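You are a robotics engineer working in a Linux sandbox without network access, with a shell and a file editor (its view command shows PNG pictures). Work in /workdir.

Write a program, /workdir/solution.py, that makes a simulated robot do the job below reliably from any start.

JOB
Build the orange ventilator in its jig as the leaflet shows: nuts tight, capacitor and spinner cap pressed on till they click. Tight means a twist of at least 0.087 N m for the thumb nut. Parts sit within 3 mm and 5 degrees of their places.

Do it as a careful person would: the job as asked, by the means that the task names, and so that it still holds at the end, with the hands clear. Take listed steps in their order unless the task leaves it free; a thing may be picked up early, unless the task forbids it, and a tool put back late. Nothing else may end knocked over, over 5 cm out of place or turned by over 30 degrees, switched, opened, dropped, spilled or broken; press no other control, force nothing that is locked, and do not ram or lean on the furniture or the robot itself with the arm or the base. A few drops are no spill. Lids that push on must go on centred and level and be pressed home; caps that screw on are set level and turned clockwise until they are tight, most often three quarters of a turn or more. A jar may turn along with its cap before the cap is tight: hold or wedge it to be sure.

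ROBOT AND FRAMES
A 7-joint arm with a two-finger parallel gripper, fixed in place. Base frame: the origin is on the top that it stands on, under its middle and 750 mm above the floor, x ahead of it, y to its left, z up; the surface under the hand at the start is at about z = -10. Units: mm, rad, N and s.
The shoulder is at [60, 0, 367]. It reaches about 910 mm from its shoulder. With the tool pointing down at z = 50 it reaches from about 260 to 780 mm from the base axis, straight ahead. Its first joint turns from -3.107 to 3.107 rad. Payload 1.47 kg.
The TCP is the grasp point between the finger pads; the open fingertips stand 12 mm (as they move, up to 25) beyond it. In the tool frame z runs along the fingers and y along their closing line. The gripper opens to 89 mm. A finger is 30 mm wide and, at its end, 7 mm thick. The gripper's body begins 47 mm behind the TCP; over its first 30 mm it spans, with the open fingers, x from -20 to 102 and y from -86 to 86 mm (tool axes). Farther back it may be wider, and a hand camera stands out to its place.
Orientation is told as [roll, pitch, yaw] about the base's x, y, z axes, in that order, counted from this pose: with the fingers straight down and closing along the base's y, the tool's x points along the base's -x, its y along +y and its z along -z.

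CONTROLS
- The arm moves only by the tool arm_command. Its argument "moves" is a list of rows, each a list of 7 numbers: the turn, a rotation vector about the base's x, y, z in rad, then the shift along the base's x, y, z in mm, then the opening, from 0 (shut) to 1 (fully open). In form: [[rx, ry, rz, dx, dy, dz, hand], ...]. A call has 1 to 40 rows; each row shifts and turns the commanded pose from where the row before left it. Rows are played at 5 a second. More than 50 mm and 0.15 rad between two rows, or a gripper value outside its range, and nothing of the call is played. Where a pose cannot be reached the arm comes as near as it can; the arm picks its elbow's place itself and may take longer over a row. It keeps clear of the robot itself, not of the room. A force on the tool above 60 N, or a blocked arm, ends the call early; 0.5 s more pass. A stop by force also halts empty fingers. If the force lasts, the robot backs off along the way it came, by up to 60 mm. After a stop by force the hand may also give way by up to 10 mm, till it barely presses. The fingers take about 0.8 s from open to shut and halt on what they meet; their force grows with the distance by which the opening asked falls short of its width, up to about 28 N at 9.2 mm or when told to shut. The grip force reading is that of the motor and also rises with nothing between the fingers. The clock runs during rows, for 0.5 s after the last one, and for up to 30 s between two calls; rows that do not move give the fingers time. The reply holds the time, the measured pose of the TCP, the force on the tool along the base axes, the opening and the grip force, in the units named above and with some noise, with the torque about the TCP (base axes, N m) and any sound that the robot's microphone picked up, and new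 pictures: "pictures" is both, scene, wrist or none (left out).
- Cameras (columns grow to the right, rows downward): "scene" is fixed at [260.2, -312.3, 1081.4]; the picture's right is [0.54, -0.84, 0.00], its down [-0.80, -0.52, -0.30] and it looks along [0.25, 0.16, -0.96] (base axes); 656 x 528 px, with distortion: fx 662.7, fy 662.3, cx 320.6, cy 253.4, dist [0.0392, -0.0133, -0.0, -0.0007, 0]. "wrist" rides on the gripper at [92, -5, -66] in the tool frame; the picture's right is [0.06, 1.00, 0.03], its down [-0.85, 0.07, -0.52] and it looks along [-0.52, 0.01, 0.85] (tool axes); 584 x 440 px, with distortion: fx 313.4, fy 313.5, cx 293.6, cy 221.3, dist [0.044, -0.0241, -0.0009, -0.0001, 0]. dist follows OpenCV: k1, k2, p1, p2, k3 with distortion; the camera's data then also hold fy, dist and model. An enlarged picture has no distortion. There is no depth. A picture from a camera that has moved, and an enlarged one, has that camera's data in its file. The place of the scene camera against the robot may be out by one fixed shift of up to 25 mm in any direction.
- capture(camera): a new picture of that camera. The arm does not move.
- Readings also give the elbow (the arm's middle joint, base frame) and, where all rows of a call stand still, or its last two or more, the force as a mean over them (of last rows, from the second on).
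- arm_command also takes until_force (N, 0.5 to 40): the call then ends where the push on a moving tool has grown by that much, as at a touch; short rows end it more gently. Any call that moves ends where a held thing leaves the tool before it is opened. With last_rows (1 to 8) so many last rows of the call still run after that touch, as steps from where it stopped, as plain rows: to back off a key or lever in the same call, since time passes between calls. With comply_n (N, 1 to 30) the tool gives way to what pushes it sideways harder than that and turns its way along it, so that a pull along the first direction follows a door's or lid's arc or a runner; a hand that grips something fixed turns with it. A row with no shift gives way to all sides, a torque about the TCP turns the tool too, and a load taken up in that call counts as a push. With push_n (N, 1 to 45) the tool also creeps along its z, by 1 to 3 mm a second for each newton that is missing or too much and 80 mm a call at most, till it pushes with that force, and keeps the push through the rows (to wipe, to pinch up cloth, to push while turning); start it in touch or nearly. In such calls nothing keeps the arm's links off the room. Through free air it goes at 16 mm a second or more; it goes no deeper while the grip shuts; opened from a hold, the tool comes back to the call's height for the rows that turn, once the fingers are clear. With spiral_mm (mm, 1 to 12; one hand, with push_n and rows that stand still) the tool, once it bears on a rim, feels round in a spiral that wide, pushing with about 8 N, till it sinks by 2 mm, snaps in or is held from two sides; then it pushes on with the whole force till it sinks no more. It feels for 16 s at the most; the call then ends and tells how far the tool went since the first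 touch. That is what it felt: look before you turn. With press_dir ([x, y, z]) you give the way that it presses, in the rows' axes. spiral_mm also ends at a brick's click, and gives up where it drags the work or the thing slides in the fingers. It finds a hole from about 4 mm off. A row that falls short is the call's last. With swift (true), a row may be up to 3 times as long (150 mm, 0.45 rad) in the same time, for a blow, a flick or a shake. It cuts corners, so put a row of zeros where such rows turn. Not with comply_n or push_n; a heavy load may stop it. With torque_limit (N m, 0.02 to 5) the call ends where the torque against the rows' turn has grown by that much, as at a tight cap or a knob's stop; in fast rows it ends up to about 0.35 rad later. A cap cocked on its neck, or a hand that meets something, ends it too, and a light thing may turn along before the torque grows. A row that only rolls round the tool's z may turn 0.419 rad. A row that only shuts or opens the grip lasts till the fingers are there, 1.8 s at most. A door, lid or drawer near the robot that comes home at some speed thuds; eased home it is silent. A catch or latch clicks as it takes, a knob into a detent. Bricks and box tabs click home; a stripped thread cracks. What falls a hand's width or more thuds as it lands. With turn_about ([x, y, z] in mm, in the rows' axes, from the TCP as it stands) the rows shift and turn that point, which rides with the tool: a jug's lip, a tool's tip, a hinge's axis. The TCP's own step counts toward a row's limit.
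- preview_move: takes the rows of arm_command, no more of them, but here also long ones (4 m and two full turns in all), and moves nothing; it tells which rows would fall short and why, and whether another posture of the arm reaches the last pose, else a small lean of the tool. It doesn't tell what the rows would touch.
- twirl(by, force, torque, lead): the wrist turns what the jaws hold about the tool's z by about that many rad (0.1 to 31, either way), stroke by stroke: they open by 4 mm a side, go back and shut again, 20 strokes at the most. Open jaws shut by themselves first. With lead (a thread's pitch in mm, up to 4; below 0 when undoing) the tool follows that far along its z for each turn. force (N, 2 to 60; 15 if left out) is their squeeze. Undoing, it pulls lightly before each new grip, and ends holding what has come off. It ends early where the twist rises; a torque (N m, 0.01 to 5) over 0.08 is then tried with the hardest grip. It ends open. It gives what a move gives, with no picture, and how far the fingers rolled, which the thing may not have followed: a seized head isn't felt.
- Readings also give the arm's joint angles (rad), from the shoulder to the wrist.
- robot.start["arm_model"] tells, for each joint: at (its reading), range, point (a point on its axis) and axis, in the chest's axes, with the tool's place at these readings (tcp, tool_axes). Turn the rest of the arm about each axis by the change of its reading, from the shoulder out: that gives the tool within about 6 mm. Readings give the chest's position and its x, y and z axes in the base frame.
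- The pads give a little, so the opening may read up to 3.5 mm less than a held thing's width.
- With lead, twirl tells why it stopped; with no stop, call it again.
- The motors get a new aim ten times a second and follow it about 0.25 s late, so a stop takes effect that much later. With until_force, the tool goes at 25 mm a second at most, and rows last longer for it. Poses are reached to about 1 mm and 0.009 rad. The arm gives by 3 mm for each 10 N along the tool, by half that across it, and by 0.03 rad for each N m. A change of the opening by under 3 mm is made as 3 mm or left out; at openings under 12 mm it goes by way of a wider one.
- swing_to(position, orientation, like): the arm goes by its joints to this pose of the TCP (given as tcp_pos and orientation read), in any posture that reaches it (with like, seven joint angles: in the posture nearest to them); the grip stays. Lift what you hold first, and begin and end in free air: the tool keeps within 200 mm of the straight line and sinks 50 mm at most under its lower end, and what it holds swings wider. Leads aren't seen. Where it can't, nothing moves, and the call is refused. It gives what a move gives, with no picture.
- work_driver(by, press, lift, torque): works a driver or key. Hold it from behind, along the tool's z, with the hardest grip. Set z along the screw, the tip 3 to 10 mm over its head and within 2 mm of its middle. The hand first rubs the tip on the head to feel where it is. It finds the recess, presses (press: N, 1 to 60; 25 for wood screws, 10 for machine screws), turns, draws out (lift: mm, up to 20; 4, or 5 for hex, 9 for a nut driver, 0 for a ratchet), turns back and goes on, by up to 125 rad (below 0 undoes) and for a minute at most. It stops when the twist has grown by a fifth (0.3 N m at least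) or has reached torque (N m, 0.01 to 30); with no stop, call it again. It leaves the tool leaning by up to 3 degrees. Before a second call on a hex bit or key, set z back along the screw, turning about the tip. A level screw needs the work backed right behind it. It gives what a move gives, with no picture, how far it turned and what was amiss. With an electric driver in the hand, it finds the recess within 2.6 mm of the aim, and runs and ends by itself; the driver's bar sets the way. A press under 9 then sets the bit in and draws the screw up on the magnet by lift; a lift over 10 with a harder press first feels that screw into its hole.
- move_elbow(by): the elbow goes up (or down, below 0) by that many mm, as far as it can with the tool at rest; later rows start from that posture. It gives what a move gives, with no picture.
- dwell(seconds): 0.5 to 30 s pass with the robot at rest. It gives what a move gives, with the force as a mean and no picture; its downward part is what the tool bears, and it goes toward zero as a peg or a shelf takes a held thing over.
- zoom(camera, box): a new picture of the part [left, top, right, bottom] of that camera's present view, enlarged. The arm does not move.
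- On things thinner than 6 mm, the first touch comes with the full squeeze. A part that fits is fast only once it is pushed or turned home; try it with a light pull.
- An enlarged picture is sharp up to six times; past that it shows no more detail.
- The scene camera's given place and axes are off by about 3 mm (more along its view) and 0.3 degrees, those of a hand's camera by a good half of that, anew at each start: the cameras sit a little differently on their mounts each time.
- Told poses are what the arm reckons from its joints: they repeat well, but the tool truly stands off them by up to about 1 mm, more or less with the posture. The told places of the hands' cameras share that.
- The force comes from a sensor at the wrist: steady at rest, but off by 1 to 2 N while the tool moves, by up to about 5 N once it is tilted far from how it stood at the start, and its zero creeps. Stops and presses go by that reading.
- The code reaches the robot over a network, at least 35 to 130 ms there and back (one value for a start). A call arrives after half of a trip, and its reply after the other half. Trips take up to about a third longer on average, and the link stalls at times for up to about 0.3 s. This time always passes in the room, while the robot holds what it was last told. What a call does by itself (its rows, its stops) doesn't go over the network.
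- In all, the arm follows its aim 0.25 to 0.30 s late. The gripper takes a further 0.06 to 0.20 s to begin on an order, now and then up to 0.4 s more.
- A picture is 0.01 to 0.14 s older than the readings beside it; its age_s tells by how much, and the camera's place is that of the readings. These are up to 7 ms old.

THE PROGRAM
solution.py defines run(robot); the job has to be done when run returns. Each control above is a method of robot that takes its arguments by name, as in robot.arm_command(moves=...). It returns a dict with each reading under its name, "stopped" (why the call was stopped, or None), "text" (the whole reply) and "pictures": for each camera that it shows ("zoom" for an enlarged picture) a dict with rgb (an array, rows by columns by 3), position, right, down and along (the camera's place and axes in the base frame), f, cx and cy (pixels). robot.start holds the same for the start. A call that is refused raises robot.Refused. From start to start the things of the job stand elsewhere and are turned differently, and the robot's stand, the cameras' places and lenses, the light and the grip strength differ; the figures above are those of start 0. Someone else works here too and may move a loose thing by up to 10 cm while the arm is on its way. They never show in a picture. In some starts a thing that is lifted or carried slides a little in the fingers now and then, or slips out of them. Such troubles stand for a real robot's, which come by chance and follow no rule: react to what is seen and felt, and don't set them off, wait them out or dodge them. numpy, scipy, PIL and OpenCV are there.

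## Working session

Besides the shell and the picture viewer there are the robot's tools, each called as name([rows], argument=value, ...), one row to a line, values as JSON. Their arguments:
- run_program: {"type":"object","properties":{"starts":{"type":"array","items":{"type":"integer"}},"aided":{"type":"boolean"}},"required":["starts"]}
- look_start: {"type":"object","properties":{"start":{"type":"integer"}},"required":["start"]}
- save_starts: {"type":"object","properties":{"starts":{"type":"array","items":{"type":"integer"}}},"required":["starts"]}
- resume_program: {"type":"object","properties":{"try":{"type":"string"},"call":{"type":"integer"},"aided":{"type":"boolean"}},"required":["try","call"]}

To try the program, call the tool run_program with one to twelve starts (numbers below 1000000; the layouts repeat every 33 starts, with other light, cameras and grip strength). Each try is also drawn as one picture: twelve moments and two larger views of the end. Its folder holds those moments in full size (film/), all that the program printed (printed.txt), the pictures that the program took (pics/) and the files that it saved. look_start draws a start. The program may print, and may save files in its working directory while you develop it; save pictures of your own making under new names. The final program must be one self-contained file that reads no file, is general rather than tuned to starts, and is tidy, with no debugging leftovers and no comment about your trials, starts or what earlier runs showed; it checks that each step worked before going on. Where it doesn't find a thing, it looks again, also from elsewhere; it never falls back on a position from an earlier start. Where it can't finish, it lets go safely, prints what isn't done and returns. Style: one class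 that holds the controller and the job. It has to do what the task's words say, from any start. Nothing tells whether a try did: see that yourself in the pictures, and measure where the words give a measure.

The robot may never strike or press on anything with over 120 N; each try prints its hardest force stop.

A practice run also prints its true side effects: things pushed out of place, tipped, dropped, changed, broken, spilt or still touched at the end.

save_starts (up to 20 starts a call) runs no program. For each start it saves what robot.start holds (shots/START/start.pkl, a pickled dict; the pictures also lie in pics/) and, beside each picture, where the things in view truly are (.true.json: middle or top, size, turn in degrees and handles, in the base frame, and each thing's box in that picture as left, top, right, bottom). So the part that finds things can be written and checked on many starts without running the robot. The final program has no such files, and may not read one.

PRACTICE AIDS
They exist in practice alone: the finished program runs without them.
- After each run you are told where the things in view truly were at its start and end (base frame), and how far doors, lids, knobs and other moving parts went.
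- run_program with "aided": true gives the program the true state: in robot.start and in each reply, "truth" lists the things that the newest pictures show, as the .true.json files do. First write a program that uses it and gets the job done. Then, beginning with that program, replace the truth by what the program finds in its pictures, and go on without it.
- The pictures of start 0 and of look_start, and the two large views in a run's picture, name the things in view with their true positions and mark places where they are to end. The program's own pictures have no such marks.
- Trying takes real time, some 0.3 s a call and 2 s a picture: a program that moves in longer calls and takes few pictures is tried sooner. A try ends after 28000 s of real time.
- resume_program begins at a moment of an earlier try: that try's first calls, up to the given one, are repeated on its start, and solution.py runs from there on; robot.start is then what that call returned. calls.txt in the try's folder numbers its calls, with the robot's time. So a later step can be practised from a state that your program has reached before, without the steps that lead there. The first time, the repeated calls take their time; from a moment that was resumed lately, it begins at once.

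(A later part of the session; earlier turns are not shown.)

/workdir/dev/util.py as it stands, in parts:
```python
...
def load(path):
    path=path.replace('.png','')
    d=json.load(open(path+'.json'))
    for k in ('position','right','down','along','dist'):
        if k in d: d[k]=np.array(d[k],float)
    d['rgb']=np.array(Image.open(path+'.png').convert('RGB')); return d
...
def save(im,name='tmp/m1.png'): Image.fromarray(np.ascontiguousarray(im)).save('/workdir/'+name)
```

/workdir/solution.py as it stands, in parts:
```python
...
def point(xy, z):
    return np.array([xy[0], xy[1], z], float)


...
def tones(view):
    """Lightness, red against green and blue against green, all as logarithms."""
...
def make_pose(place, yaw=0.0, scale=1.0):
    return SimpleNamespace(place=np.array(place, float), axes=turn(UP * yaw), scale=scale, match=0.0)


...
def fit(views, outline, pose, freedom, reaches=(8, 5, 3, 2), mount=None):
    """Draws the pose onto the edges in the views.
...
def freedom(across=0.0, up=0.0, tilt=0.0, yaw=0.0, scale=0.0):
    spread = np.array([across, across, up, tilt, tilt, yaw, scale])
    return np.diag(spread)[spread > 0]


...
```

run_program(starts=[0,1,5,8,10,11,14,15,18,19])

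```text
start 0: the program crashed; ended at 22 s after 20 calls; force stops 0; side effects: none; picture: runs/007_start0/film.png
truly, at the start (base frame, mm): bronze bush middle [294.0, 6.0, -3.0], turned 50.0 degrees; bronze bush middle [681.0, -26.0, -3.0], turned 5.0 degrees; wound stator middle [475.0, 120.0, 8.0], turned 86.0 degrees; motor rotor middle [261.0, -202.0, 50.0], turned -95.0 degrees; nylon spacer middle [652.0, -394.0, -4.0], turned 11.0 degrees; front shell middle [354.0, 224.0, 13.0], turned -21.0 degrees; black grommet middle [579.0, -163.0, -5.0], turned -67.0 degrees; black grommet middle [545.0, -299.0, -5.0], turned -1.0 degrees; black grommet middle [354.0, 6.0, -5.0], turned 175.0 degrees; black grommet middle [722.0, -329.0, -5.0], turned -127.0 degrees; fan impeller middle [719.0, -179.0, 1.0], turned 163.0 degrees; thumb nut middle [532.0, -201.0, -4.0], turned 122.0 degrees; thumb nut middle [426.0, 39.0, -4.0], turned 177.0 degrees; thumb nut middle [644.0, -461.0, -4.0], turned -41.0 degrees; thumb nut middle [388.0, -72.0, -4.0], turned 114.0 degrees; run capacitor middle [396.0, -21.0, -1.0], turned -69.0 degrees
truly, at the end (base frame, mm): bronze bush middle [294.0, 6.0, -3.0], turned 50.0 degrees; bronze bush middle [681.0, -26.0, -3.0], turned 5.0 degrees; wound stator middle [475.0, 120.0, 8.0], turned 86.0 degrees; motor rotor middle [261.0, -202.0, 50.0], turned -95.0 degrees; nylon spacer middle [652.0, -394.0, -4.0], turned 11.0 degrees; front shell middle [354.0, 224.0, 13.0], turned -21.0 degrees; black grommet middle [579.0, -163.0, -5.0], turned -67.0 degrees; black grommet middle [545.0, -299.0, -5.0], turned -1.0 degrees; black grommet middle [354.0, 6.0, -5.0], turned 175.0 degrees; black grommet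 middle [722.0, -329.0, -5.0], turned -127.0 degrees; fan impeller middle [719.0, -179.0, 1.0], turned 163.0 degrees; thumb nut middle [532.0, -201.0, -4.0], turned 122.0 degrees; thumb nut middle [426.0, 39.0, -4.0], turned 177.0 degrees; thumb nut middle [644.0, -461.0, -4.0], turned -41.0 degrees; thumb nut middle [388.0, -72.0, -4.0], turned 114.0 degrees; run capacitor middle [396.0, -21.0, -1.0], turned -69.0 degrees
Traceback (most recent call last):
  File "solution.py", line 493, in run
    collect(a,robot,D)
    ~~~~~~~^^^^^^^^^^^
  File "solution.py", line 518, in collect
    a.look_down(t,480,yaw); sv.append(a.picture())
    ~~~~~~~~~~~^^^^^^^^^^^
  File "solution.py", line 480, in look_down
    return self.swing(place, axes)
           ~~~~~~~~~~^^^^^^^^^^^^^
  File "solution.py", line 445, in swing
    self.note(self.robot.swing_to(position=place.tolist(), orientation=angles.tolist(), like=joints.tolist()))
              ~~~~~~~~~~~~~~~~~~~^^^^^^^^^^^^^^^^^^^^^^^^^^^^^^^^^^^^^^^^^^^^^^^^^^^^^^^^^^^^^^^^^^^^^^^^^^^^
Refused: it found no way there; nothing moved

start 1: the program crashed; ended at 1 s after 2 calls; force stops 0; side effects: none; picture: runs/007_start1/film.png
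truly, at the start (base frame, mm): bronze bush middle [377.0, -307.0, 4.0], turned -104.0 degrees; bronze bush middle [239.0, -119.0, 4.0], turned -159.0 degrees; wound stator middle [432.0, 72.0, 15.0], turned -42.0 degrees; motor rotor middle [350.0, 0.0, 57.0], turned -50.0 degrees; nylon spacer middle [343.0, -196.0, 3.0], turned 148.0 degrees; front shell middle [260.0, -280.0, 20.0], turned -44.0 degrees; black grommet middle [308.0, -147.0, 2.0], turned 61.0 degrees; black grommet middle [531.0, -146.0, 2.0], turned 43.0 degrees; black grommet middle [555.0, -102.0, 2.0], turned 76.0 degrees; black grommet middle [440.0, -263.0, 2.0], turned -124.0 degrees; fan impeller middle [610.0, -256.0, 7.0], turned 40.0 degrees; thumb nut middle [247.0, 177.0, 3.0], turned 58.0 degrees; thumb nut middle [447.0, -387.0, 3.0], turned 69.0 degrees; thumb nut middle [547.0, -20.0, 3.0], turned 59.0 degrees; thumb nut middle [489.0, -332.0, 3.0], turned 138.0 degrees; run capacitor middle [366.0, 161.0, 6.0], turned -156.0 degrees
truly, at the end (base frame, mm): bronze bush middle [377.0, -307.0, 4.0], turned -104.0 degrees; bronze bush middle [239.0, -119.0, 4.0], turned -159.0 degrees; wound stator middle [432.0, 72.0, 15.0], turned -42.0 degrees; motor rotor middle [350.0, 0.0, 57.0], turned -50.0 degrees; nylon spacer middle [343.0, -196.0, 3.0], turned 148.0 degrees; front shell middle [260.0, -280.0, 20.0], turned -44.0 degrees; black grommet middle [308.0, -147.0, 2.0], turned 61.0 degrees; black grommet middle [531.0, -146.0, 2.0], turned 43.0 degrees; black grommet middle [555.0, -102.0, 2.0], turned 76.0 degrees; black grommet middle [440.0, -263.0, 2.0], turned -124.0 degrees; fan impeller middle [610.0, -256.0, 7.0], turned 40.0 degrees; thumb nut middle [247.0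, 177.0, 3.0], turned 58.0 degrees; thumb nut middle [447.0, -387.0, 3.0], turned 69.0 degrees; thumb nut middle [547.0, -20.0, 3.0], turned 59.0 degrees; thumb nut middle [489.0, -332.0, 3.0], turned 138.0 degrees; run capacitor middle [366.0, 161.0, 6.0], turned -156.0 degrees
Traceback (most recent call last):
  File "solution.py", line 493, in run
    collect(a,robot,D)
    ~~~~~~~^^^^^^^^^^^
  File "solution.py", line 504, in collect
    a.look_down(c,470,az); v=D['first']=a.picture()
    ~~~~~~~~~~~^^^^^^^^^^
  File "solution.py", line 480, in look_down
    return self.swing(place, axes)
           ~~~~~~~~~~^^^^^^^^^^^^^
  File "solution.py", line 445, in swing
    self.note(self.robot.swing_to(position=place.tolist(), orientation=angles.tolist(), like=joints.tolist()))
              ~~~~~~~~~~~~~~~~~~~^^^^^^^^^^^^^^^^^^^^^^^^^^^^^^^^^^^^^^^^^^^^^^^^^^^^^^^^^^^^^^^^^^^^^^^^^^^^
Refused: it found no way there; nothing moved

start 5: the program ran to its end; ended at 33 s after 28 calls; force stops 0; side effects: none; picture: runs/007_start5/film.png
truly, at the start (base frame, mm): bronze bush middle [624.0, -392.0, 1.0], turned -141.0 degrees; bronze bush middle [301.0, -256.0, 1.0], turned 38.0 degrees; wound stator middle [505.0, 47.0, 13.0], turned 131.0 degrees; motor rotor middle [222.0, 46.0, 53.0], turned 55.0 degrees; nylon spacer middle [395.0, -232.0, 1.0], turned 28.0 degrees; front shell middle [435.0, -45.0, 18.0], turned -56.0 degrees; black grommet middle [763.0, -315.0, 0.0], turned 17.0 degrees; black grommet middle [319.0, -200.0, 0.0], turned -137.0 degrees; black grommet middle [333.0, 4.0, 0.0], turned 53.0 degrees; black grommet middle [434.0, -273.0, 0.0], turned 57.0 degrees; fan impeller middle [668.0, -256.0, 5.0], turned -33.0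 degrees; thumb nut middle [560.0, -351.0, 1.0], turned 169.0 degrees; thumb nut middle [473.0, -520.0, 1.0], turned -98.0 degrees; thumb nut middle [555.0, -320.0, 1.0], turned 29.0 degrees; thumb nut middle [279.0, 125.0, 1.0], turned 119.0 degrees; run capacitor middle [266.0, -86.0, 3.0], turned -59.0 degrees
truly, at the end (base frame, mm): bronze bush middle [624.0, -392.0, 1.0], turned -141.0 degrees; bronze bush middle [301.0, -256.0, 1.0], turned 38.0 degrees; wound stator middle [505.0, 47.0, 13.0], turned 131.0 degrees; motor rotor middle [222.0, 46.0, 53.0], turned 55.0 degrees; nylon spacer middle [395.0, -232.0, 1.0], turned 28.0 degrees; front shell middle [435.0, -45.0, 18.0], turned -56.0 degrees; black grommet middle [763.0, -315.0, 0.0], turned 17.0 degrees; black grommet middle [319.0, -200.0, 0.0], turned -137.0 degrees; black grommet middle [333.0, 4.0, 0.0], turned 53.0 degrees; black grommet middle [434.0, -273.0, 0.0], turned 57.0 degrees; fan impeller middle [668.0, -256.0, 5.0], turned -33.0 degrees; thumb nut middle [560.0, -351.0, 1.0], turned 169.0 degrees; thumb nut middle [473.0, -520.0, 1.0], turned -98.0 degrees; thumb nut middle [555.0, -320.0, 1.0], turned 29.0 degrees; thumb nut middle [279.0, 125.0, 1.0], turned 119.0 degrees; run capacitor middle [266.0, -86.0, 3.0], turned -59.0 degrees

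start 8: the program ran to its end; ended at 33 s after 28 calls; force stops 0; side effects: none; picture: runs/007_start8/film.png
truly, at the start (base frame, mm): bronze bush middle [389.0, 134.0, 0.0], turned -103.0 degrees; bronze bush middle [648.0, 105.0, 0.0], turned -39.0 degrees; wound stator middle [358.0, 209.0, 11.0], turned -16.0 degrees; motor rotor middle [272.0, 409.0, 8.0], turned -8.0 degrees; nylon spacer middle [220.0, 180.0, -1.0], turned 128.0 degrees; front shell middle [389.0, 330.0, 17.0], turned -5.0 degrees; black grommet middle [811.0, 37.0, -2.0], turned 148.0 degrees; black grommet middle [516.0, 65.0, -2.0], turned 165.0 degrees; black grommet middle [599.0, 211.0, -2.0], turned -156.0 degrees; black grommet middle [623.0, -28.0, -2.0], turned -173.0 degrees; fan impeller middle [752.0, 269.0, 3.0], turned -14.0 degrees; thumb nut middle [717.0, -1.0, -1.0], turned -20.0 degrees; thumb nut middle [681.0, 93.0, -1.0], turned 163.0 degrees; thumb nut middle [649.0, 142.0, -1.0], turned 1.0 degrees; thumb nut middle [279.0, 56.0, -1.0], turned 28.0 degrees; run capacitor middle [457.0, 81.0, 2.0], turned -1.0 degrees
truly, at the end (base frame, mm): bronze bush middle [389.0, 134.0, 0.0], turned -103.0 degrees; bronze bush middle [648.0, 105.0, 0.0], turned -39.0 degrees; wound stator middle [358.0, 209.0, 11.0], turned -16.0 degrees; motor rotor middle [272.0, 409.0, 8.0], turned -8.0 degrees; nylon spacer middle [220.0, 180.0, -1.0], turned 128.0 degrees; front shell middle [389.0, 330.0, 17.0], turned -5.0 degrees; black grommet middle [811.0, 37.0, -2.0], turned 148.0 degrees; black grommet middle [516.0, 65.0, -2.0], turned 165.0 degrees; black grommet middle [599.0, 211.0, -2.0], turned -156.0 degrees; black grommet middle [623.0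, -28.0, -2.0], turned -173.0 degrees; fan impeller middle [752.0, 269.0, 3.0], turned -14.0 degrees; thumb nut middle [717.0, -1.0, -1.0], turned -20.0 degrees; thumb nut middle [681.0, 93.0, -1.0], turned 163.0 degrees; thumb nut middle [649.0, 142.0, -1.0], turned 1.0 degrees; thumb nut middle [279.0, 56.0, -1.0], turned 28.0 degrees; run capacitor middle [457.0, 81.0, 2.0], turned -1.0 degrees

start 10: the program ran to its end; ended at 37 s after 28 calls; force stops 0; side effects: none; picture: runs/007_start10/film.png
truly, at the start (base frame, mm): bronze bush middle [579.0, 360.0, -2.0], turned 135.0 degrees; bronze bush middle [484.0, -39.0, -2.0], turned 112.0 degrees; wound stator middle [567.0, 169.0, 9.0], turned -119.0 degrees; motor rotor middle [379.0, 300.0, 50.0], turned 32.0 degrees; nylon spacer middle [390.0, 23.0, -3.0], turned -7.0 degrees; front shell middle [670.0, 118.0, 14.0], turned -134.0 degrees; black grommet middle [366.0, 105.0, -4.0], turned 34.0 degrees; black grommet middle [779.0, 244.0, -4.0], turned 46.0 degrees; black grommet middle [589.0, 12.0, -4.0], turned 139.0 degrees; fan impeller middle [361.0, -122.0, 2.0], turned -150.0 degrees; thumb nut middle [273.0, -44.0, -2.0], turned -116.0 degrees; thumb nut middle [398.0, 203.0, -2.0], turned 77.0 degrees; thumb nut middle [339.0, 13.0, -2.0], turned -51.0 degrees; thumb nut middle [513.0, 295.0, -2.0], turned -149.0 degrees; run capacitor middle [542.0, -43.0, 0.0], turned -83.0 degrees; spinner cap middle [475.0, 402.0, 2.0], turned -87.0 degrees
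truly, at the end (base frame, mm): bronze bush middle [579.0, 360.0, -2.0], turned 135.0 degrees; bronze bush middle [484.0, -39.0, -2.0], turned 112.0 degrees; wound stator middle [567.0, 169.0, 9.0], turned -119.0 degrees; motor rotor middle [379.0, 300.0, 50.0], turned 32.0 degrees; nylon spacer middle [390.0, 23.0, -3.0], turned -7.0 degrees; front shell middle [670.0, 118.0, 14.0], turned -134.0 degrees; black grommet middle [366.0, 105.0, -4.0], turned 34.0 degrees; black grommet middle [175.0, -169.0, -4.0], turned -67.0 degrees; black grommet middle [779.0, 244.0, -4.0], turned 46.0 degrees; black grommet middle [589.0, 12.0, -4.0], turned 139.0 degrees; fan impeller middle [361.0, -122.0, 2.0], turned -150.0 degrees; thumb nut middle [273.0, -44.0, -2.0], turned -116.0 degrees; thumb nut middle [398.0, 203.0, -2.0], turned 77.0 degrees; thumb nut middle [339.0, 13.0, -2.0], turned -51.0 degrees; thumb nut middle [513.0, 295.0, -2.0], turned -149.0 degrees; run capacitor middle [542.0, -43.0, 0.0], turned -83.0 degrees

start 11: the program crashed; ended at 2 s after 2 calls; force stops 0; side effects: none; picture: runs/007_start11/film.png
truly, at the start (base frame, mm): bronze bush middle [275.0, -627.0, 3.0], turned -104.0 degrees; bronze bush middle [450.0, -116.0, 3.0], turned 32.0 degrees; wound stator middle [291.0, -207.0, 14.0], turned -139.0 degrees; motor rotor middle [462.0, -97.0, 17.0], turned -91.0 degrees; nylon spacer middle [176.0, -622.0, 2.0], turned 31.0 degrees; front shell middle [415.0, -213.0, 19.0], turned -70.0 degrees; black grommet middle [141.0, -462.0, 1.0], turned -153.0 degrees; black grommet middle [218.0, -451.0, 1.0], turned 179.0 degrees; black grommet middle [278.0, -488.0, 1.0], turned 65.0 degrees; black grommet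 middle [101.0, -479.0, 1.0], turned -149.0 degrees; fan impeller middle [376.0, -537.0, 7.0], turned 102.0 degrees; thumb nut middle [426.0, -399.0, 2.0], turned 50.0 degrees; thumb nut middle [18.0, -612.0, 2.0], turned -112.0 degrees; thumb nut middle [103.0, -168.0, 2.0], turned 102.0 degrees; thumb nut middle [102.0, -393.0, 2.0], turned -171.0 degrees; run capacitor middle [223.0, -71.0, 5.0], turned 89.0 degrees
truly, at the end (base frame, mm): bronze bush middle [275.0, -627.0, 3.0], turned -104.0 degrees; bronze bush middle [450.0, -116.0, 3.0], turned 32.0 degrees; wound stator middle [291.0, -207.0, 14.0], turned -139.0 degrees; motor rotor middle [462.0, -97.0, 17.0], turned -91.0 degrees; nylon spacer middle [176.0, -622.0, 2.0], turned 31.0 degrees; front shell middle [415.0, -213.0, 19.0], turned -70.0 degrees; black grommet middle [141.0, -462.0, 1.0], turned -153.0 degrees; black grommet middle [218.0, -451.0, 1.0], turned 179.0 degrees; black grommet middle [278.0, -488.0, 1.0], turned 65.0 degrees; black grommet middle [101.0, -479.0, 1.0], turned -149.0 degrees; fan impeller middle [376.0, -537.0, 7.0], turned 102.0 degrees; thumb nut middle [426.0, -399.0, 2.0], turned 50.0 degrees; thumb nut middle [18.0, -612.0, 2.0], turned -112.0 degrees; thumb nut middle [103.0, -168.0, 2.0], turned 102.0 degrees; thumb nut middle [102.0, -393.0, 2.0], turned -171.0 degrees; run capacitor middle [223.0, -71.0, 5.0], turned 89.0 degrees
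Traceback (most recent call last):
  File "solution.py", line 493, in run
    collect(a,robot,D)
    ~~~~~~~^^^^^^^^^^^
  File "solution.py", line 504, in collect
    a.look_down(c,470,az); v=D['first']=a.picture()
    ~~~~~~~~~~~^^^^^^^^^^
  File "solution.py", line 480, in look_down
    return self.swing(place, axes)
           ~~~~~~~~~~^^^^^^^^^^^^^
  File "solution.py", line 445, in swing
    self.note(self.robot.swing_to(position=place.tolist(), orientation=angles.tolist(), like=joints.tolist()))
              ~~~~~~~~~~~~~~~~~~~^^^^^^^^^^^^^^^^^^^^^^^^^^^^^^^^^^^^^^^^^^^^^^^^^^^^^^^^^^^^^^^^^^^^^^^^^^^^
Refused: it found no way there; nothing moved

start 14: the program crashed; ended at 5 s after 4 calls; force stops 0; side effects: none; picture: runs/007_start14/film.png
truly, at the start (base frame, mm): bronze bush middle [565.0, 430.0, 5.0], turned -134.0 degrees; bronze bush middle [497.0, 430.0, 5.0], turned -178.0 degrees; wound stator middle [418.0, 379.0, 17.0], turned -171.0 degrees; motor rotor middle [431.0, 93.0, 60.0], turned -64.0 degrees; nylon spacer middle [214.0, 175.0, 4.0], turned 151.0 degrees; front shell middle [396.0, 231.0, 22.0], turned -5.0 degrees; black grommet middle [292.0, 466.0, 3.0], turned -44.0 degrees; black grommet middle [580.0, 399.0, 3.0], turned 53.0 degrees; black grommet middle [756.0, -5.0, 3.0], turned -20.0 degrees; black grommet middle [512.0, 136.0, 3.0], turned -168.0 degrees; fan impeller middle [743.0, 316.0, 9.0], turned 1.0 degrees; thumb nut middle [512.0, 104.0, 4.0], turned 157.0 degrees; thumb nut middle [772.0, 75.0, 4.0], turned -35.0 degrees; thumb nut middle [408.0, 46.0, 4.0], turned 51.0 degrees; thumb nut middle [867.0, 132.0, 4.0], turned -145.0 degrees; run capacitor middle [282.0, 103.0, 7.0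], turned -133.0 degrees
truly, at the end (base frame, mm): bronze bush middle [565.0, 430.0, 5.0], turned -134.0 degrees; bronze bush middle [497.0, 430.0, 5.0], turned -178.0 degrees; wound stator middle [418.0, 379.0, 17.0], turned -171.0 degrees; motor rotor middle [431.0, 93.0, 60.0], turned -64.0 degrees; nylon spacer middle [214.0, 175.0, 4.0], turned 151.0 degrees; front shell middle [396.0, 231.0, 22.0], turned -5.0 degrees; black grommet middle [292.0, 466.0, 3.0], turned -44.0 degrees; black grommet middle [580.0, 399.0, 3.0], turned 53.0 degrees; black grommet middle [756.0, -5.0, 3.0], turned -20.0 degrees; black grommet middle [512.0, 136.0, 3.0], turned -168.0 degrees; fan impeller middle [743.0, 316.0, 9.0], turned 1.0 degrees; thumb nut middle [512.0, 104.0, 4.0], turned 157.0 degrees; thumb nut middle [772.0, 75.0, 4.0], turned -35.0 degrees; thumb nut middle [408.0, 46.0, 4.0], turned 51.0 degrees; thumb nut middle [867.0, 132.0, 4.0], turned -145.0 degrees; run capacitor middle [282.0, 103.0, 7.0], turned -133.0 degrees
Traceback (most recent call last):
  File "solution.py", line 493, in run
    collect(a,robot,D)
    ~~~~~~~^^^^^^^^^^^
  File "solution.py", line 506, in collect
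    c=min(ds,key=lambda d:d[1])[0]; az=bearing(c[:2]-SHOULDER)
      ~~~^^^^^^^^^^^^^^^^^^^^^^
ValueError: min() iterable argument is empty

start 15: the program ran to its end; ended at 34 s after 28 calls; force stops 0; side effects: none; picture: runs/007_start15/film.png
truly, at the start (base frame, mm): bronze bush middle [412.0, 177.0, 5.0], turned -102.0 degrees; bronze bush middle [268.0, 215.0, 5.0], turned 60.0 degrees; wound stator middle [412.0, 314.0, 17.0], turned 55.0 degrees; motor rotor middle [551.0, 430.0, 59.0], turned 2.0 degrees; nylon spacer middle [482.0, 364.0, 4.0], turned -162.0 degrees; front shell middle [707.0, 305.0, 22.0], turned -39.0 degrees; black grommet middle [458.0, 203.0, 3.0], turned 43.0 degrees; black grommet middle [260.0, 139.0, 3.0], turned 166.0 degrees; black grommet middle [613.0, 454.0, 3.0], turned -89.0 degrees; black grommet middle [521.0, 346.0, 3.0], turned 103.0 degrees; fan impeller middle [504.0, -3.0, 9.0], turned 61.0 degrees; thumb nut middle [704.0, 117.0, 5.0], turned -62.0 degrees; thumb nut middle [653.0, 434.0, 5.0], turned -60.0 degrees; thumb nut middle [318.0, 240.0, 5.0], turned -147.0 degrees; thumb nut middle [642.0, 348.0, 5.0], turned 120.0 degrees; run capacitor middle [382.0, 140.0, 7.0], turned -117.0 degrees
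truly, at the end (base frame, mm): bronze bush middle [412.0, 177.0, 5.0], turned -102.0 degrees; bronze bush middle [268.0, 215.0, 5.0], turned 60.0 degrees; wound stator middle [412.0, 314.0, 17.0], turned 55.0 degrees; motor rotor middle [551.0, 430.0, 59.0], turned 2.0 degrees; nylon spacer middle [482.0, 364.0, 4.0], turned -162.0 degrees; front shell middle [707.0, 305.0, 22.0], turned -39.0 degrees; black grommet middle [458.0, 203.0, 3.0], turned 43.0 degrees; black grommet middle [260.0, 139.0, 3.0], turned 166.0 degrees; black grommet middle [613.0, 454.0, 3.0], turned -89.0 degrees; black grommet middle [521.0, 346.0, 3.0], turned 103.0 degrees; fan impeller middle [504.0, -3.0, 9.0], turned 61.0 degrees; thumb nut middle [704.0, 117.0, 5.0], turned -62.0 degrees; thumb nut middle [653.0, 434.0, 5.0], turned -60.0 degrees; thumb nut middle [318.0, 240.0, 5.0], turned -147.0 degrees; thumb nut middle [642.0, 348.0, 5.0], turned 120.0 degrees; run capacitor middle [382.0, 140.0, 7.0], turned -117.0 degrees

start 18: the program ran to its end; ended at 43 s after 28 calls; force stops 0; side effects: none; picture: runs/007_start18/film.png
truly, at the start (base frame, mm): bronze bush middle [133.0, -297.0, 6.0], turned -128.0 degrees; bronze bush middle [96.0, -565.0, 6.0], turned 53.0 degrees; wound stator middle [279.0, -319.0, 17.0], turned -100.0 degrees; motor rotor middle [448.0, -197.0, 19.0], turned 85.0 degrees; nylon spacer middle [86.0, -695.0, 5.0], turned 127.0 degrees; front shell middle [392.0, -283.0, 22.0], turned -98.0 degrees; black grommet middle [136.0, -754.0, 4.0], turned 3.0 degrees; black grommet middle [456.0, -201.0, 4.0], turned -8.0 degrees; black grommet middle [408.0, -490.0, 4.0], turned -94.0 degrees; black grommet middle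 [183.0, -657.0, 4.0], turned 141.0 degrees; fan impeller middle [348.0, -631.0, 9.0], turned -80.0 degrees; thumb nut middle [360.0, -460.0, 5.0], turned -42.0 degrees; thumb nut middle [224.0, -162.0, 5.0], turned -141.0 degrees; thumb nut middle [193.0, -515.0, 5.0], turned 47.0 degrees; thumb nut middle [197.0, -552.0, 5.0], turned -172.0 degrees; run capacitor middle [188.0, -298.0, 8.0], turned -165.0 degrees
truly, at the end (base frame, mm): bronze bush middle [133.0, -297.0, 6.0], turned -128.0 degrees; bronze bush middle [96.0, -565.0, 6.0], turned 53.0 degrees; wound stator middle [279.0, -319.0, 17.0], turned -100.0 degrees; motor rotor middle [448.0, -197.0, 19.0], turned 85.0 degrees; nylon spacer middle [86.0, -695.0, 5.0], turned 127.0 degrees; front shell middle [392.0, -283.0, 22.0], turned -98.0 degrees; black grommet middle [136.0, -754.0, 4.0], turned 3.0 degrees; black grommet middle [456.0, -201.0, 4.0], turned -8.0 degrees; black grommet middle [408.0, -490.0, 4.0], turned -94.0 degrees; black grommet middle [183.0, -657.0, 4.0], turned 141.0 degrees; fan impeller middle [348.0, -631.0, 9.0], turned -80.0 degrees; thumb nut middle [360.0, -460.0, 5.0], turned -42.0 degrees; thumb nut middle [224.0, -162.0, 5.0], turned -141.0 degrees; thumb nut middle [193.0, -515.0, 5.0], turned 47.0 degrees; thumb nut middle [197.0, -552.0, 5.0], turned -172.0 degrees; run capacitor middle [188.0, -298.0, 8.0], turned -165.0 degrees

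start 19: the program ran to its end; ended at 32 s after 28 calls; force stops 0; side effects: none; picture: runs/007_start19/film.png
truly, at the start (base frame, mm): bronze bush middle [668.0, 21.0, 5.0], turned -18.0 degrees; bronze bush middle [492.0, 35.0, 5.0], turned -133.0 degrees; wound stator middle [374.0, 220.0, 17.0], turned -16.0 degrees; motor rotor middle [192.0, 316.0, 60.0], turned -170.0 degrees; nylon spacer middle [390.0, 38.0, 4.0], turned 0.0 degrees; front shell middle [230.0, 166.0, 22.0], turned 56.0 degrees; black grommet middle [448.0, 309.0, 3.0], turned 77.0 degrees; black grommet middle [642.0, 123.0, 3.0], turned -71.0 degrees; black grommet middle [567.0, 299.0, 3.0], turned 141.0 degrees; black grommet middle [563.0, 139.0, 3.0], turned 55.0 degrees; fan impeller middle [783.0, 275.0, 9.0], turned 168.0 degrees; thumb nut middle [320.0, 358.0, 5.0], turned 74.0 degrees; thumb nut middle [457.0, 75.0, 5.0], turned -7.0 degrees; thumb nut middle [594.0, -16.0, 5.0], turned 125.0 degrees; thumb nut middle [481.0, 358.0, 5.0], turned 139.0 degrees; run capacitor middle [374.0, 300.0, 7.0], turned 26.0 degrees
truly, at the end (base frame, mm): bronze bush middle [668.0, 21.0, 5.0], turned -18.0 degrees; bronze bush middle [492.0, 35.0, 5.0], turned -133.0 degrees; wound stator middle [374.0, 220.0, 17.0], turned -16.0 degrees; motor rotor middle [192.0, 316.0, 60.0], turned -170.0 degrees; nylon spacer middle [390.0, 38.0, 4.0], turned 0.0 degrees; front shell middle [230.0, 166.0, 22.0], turned 56.0 degrees; black grommet middle [448.0, 309.0, 3.0], turned 77.0 degrees; black grommet middle [642.0, 123.0, 3.0], turned -71.0 degrees; black grommet middle [567.0, 299.0, 3.0], turned 141.0 degrees; black grommet middle [563.0, 139.0,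 3.0], turned 55.0 degrees; fan impeller middle [783.0, 275.0, 9.0], turned 168.0 degrees; thumb nut middle [320.0, 358.0, 5.0], turned 74.0 degrees; thumb nut middle [457.0, 75.0, 5.0], turned -7.0 degrees; thumb nut middle [594.0, -16.0, 5.0], turned 125.0 degrees; thumb nut middle [481.0, 358.0, 5.0], turned 139.0 degrees; run capacitor middle [374.0, 300.0, 7.0], turned 26.0 degrees
```

```bash
cd /workdir; ls runs/007_start0
```

```text
calls.txt
data.pkl
film
film.png
pics
printed.txt
solution.py
```

```bash
cd /workdir; cat > tmp/f.py <<'E'
import sys,pickle; sys.path.insert(0,'.'); sys.path.insert(0,'dev')
from solution import *
from util import save
ims=[]
for i in (0,5,8,10,14,15,18,19):
    D=pickle.load(open(f'runs/007_start{i}/data.pkl','rb'))
    v=D['first']; ims.append(cv2.resize(v.rgb,(438,330)))
    t=tones(v); m=t[...,1]>.35
    print(i,np.percentile(t[m][:,1],[25,50,75,90]).round(2),np.percentile(t[m][:,2],[25,50,75]).round(2), np.median(t.reshape(-1,3),0).round(2),D.get('rough'))
    if 'cal' in D:
        c,yaw,sc=D['rough']; p=make_pose(point(c,-6),yaw)
        p=fit([D['top']],jig_outline,p,freedom(3,5,0,.03,.03),(14,10,6,4,2)); print('  top',p.place.round(1),round(p.scale,3),round(p.match,2))
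        p=fit([D['top']]+D['cal'],jig_outline,p,freedom(3,5,0,.03,.03),(16,12,8,6,4,3,2,2),mount=np.array([2,2,2,.003,.003,.003])); print('  all',p.place.round(1),round(p.scale,3),round(p.match,2),p.fix[:3].round(2),(p.fix[3:]*1e3).round(1))
save(np.vstack([np.hstack(ims[:4]),np.hstack(ims[4:])]))
E
python3 tmp/f.py | sed 's/array//g;s/np.float64//g'
```

```text
0 [0.57 0.66 0.73 0.81] [-0.21 -0.15 -0.09] [ 4.82 -0.13  0.05] (([348., 228.,  30.]), (5.201081170943102), 0.849748969078064)
  top [350.8 224.7  -2.8] 1.034 0.38
  all [350.8 225.7  -0.5] 1.017 0.31 [1.   0.04 3.47] [ 3.  -1.7  2.9]
5 [0.42 0.63 0.78 0.87] [-0.41 -0.33 -0.25] [ 4.82 -0.11 -0.13] (([ 510., -136.,   30.]), (3.822271061867582), 1.4780778884887695)
  top [ 511.2 -135.9   -6.4] 0.996 0.87
  all [ 511.9 -136.    -5.8] 0.983 0.67 [-0.17 -0.38  0.99] [-1.6 -1.3  0.6]
8 [0.42 0.64 0.87 1.05] [-0.57 -0.46 -0.35] [ 4.87 -0.15 -0.24] (([520., 206.,  30.]), (4.60766922526503), 2.1038694381713867)
  top [520.1 208.5  -2.5] 1.036 0.87
  all [517.5 207.6  -7.4] 1.043 0.76 [-2.66  0.11  0.06] [1.5 0.  1.4]
10 [0.52 0.71 0.89 0.96] [-0.38 -0.29 -0.19] [ 4.95 -0.2  -0.06] (([472.,  82.,  30.]), (2.3911010752322315), 1.2791898250579834)
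  top [472.1  82.2  -7.9] 0.979 0.87
  all [470.3  80.2  -8.5] 0.978 0.81 [-2.3   0.85 -1.9 ] [-2.5  0.4 -0.7]
14 [0.52 0.65 0.8  0.89] [-0.18 -0.11 -0.04] [ 4.87 -0.23  0.08] None
15 [0.5  0.64 0.74 0.79] [-0.65 -0.5  -0.35] [ 4.69 -0.27 -0.25] (([584., 226.,  30.]), (2.426007660272118), 1.8550187349319458)
  top [585.4 224.5  -4. ] 1.021 0.87
  all [584.2 225.5  -1.2] 1.008 0.79 [-1.15 -0.55 -1.54] [ 2.9  2.4 -0.9]
18 [0.51 0.64 0.8  0.84] [-0.59 -0.38 -0.25] [ 4.92 -0.19 -0.08] (([ 396., -288.,   30.]), (2.251474735072685), 0.9015542268753052)
  top [ 394.8 -285.    -2.6] 1.036 0.46
  all [ 394.6 -284.9    3.3] 1.013 0.26 [-0.67 -0.13  1.09] [-0.3  1.7 -0.8]
19 [0.48 0.71 0.86 0.93] [-0.68 -0.45 -0.35] [ 4.64 -0.1  -0.13] (([488., 220.,  30.]), (4.572762640225143), 1.945996642112732)
  top [486.2 221.8  -8. ] 0.977 0.58
  all [485.1 223.4  -4.9] 0.972 0.43 [-0.14 -2.05  1.46] [-0.6 -0.7  0.6]
```

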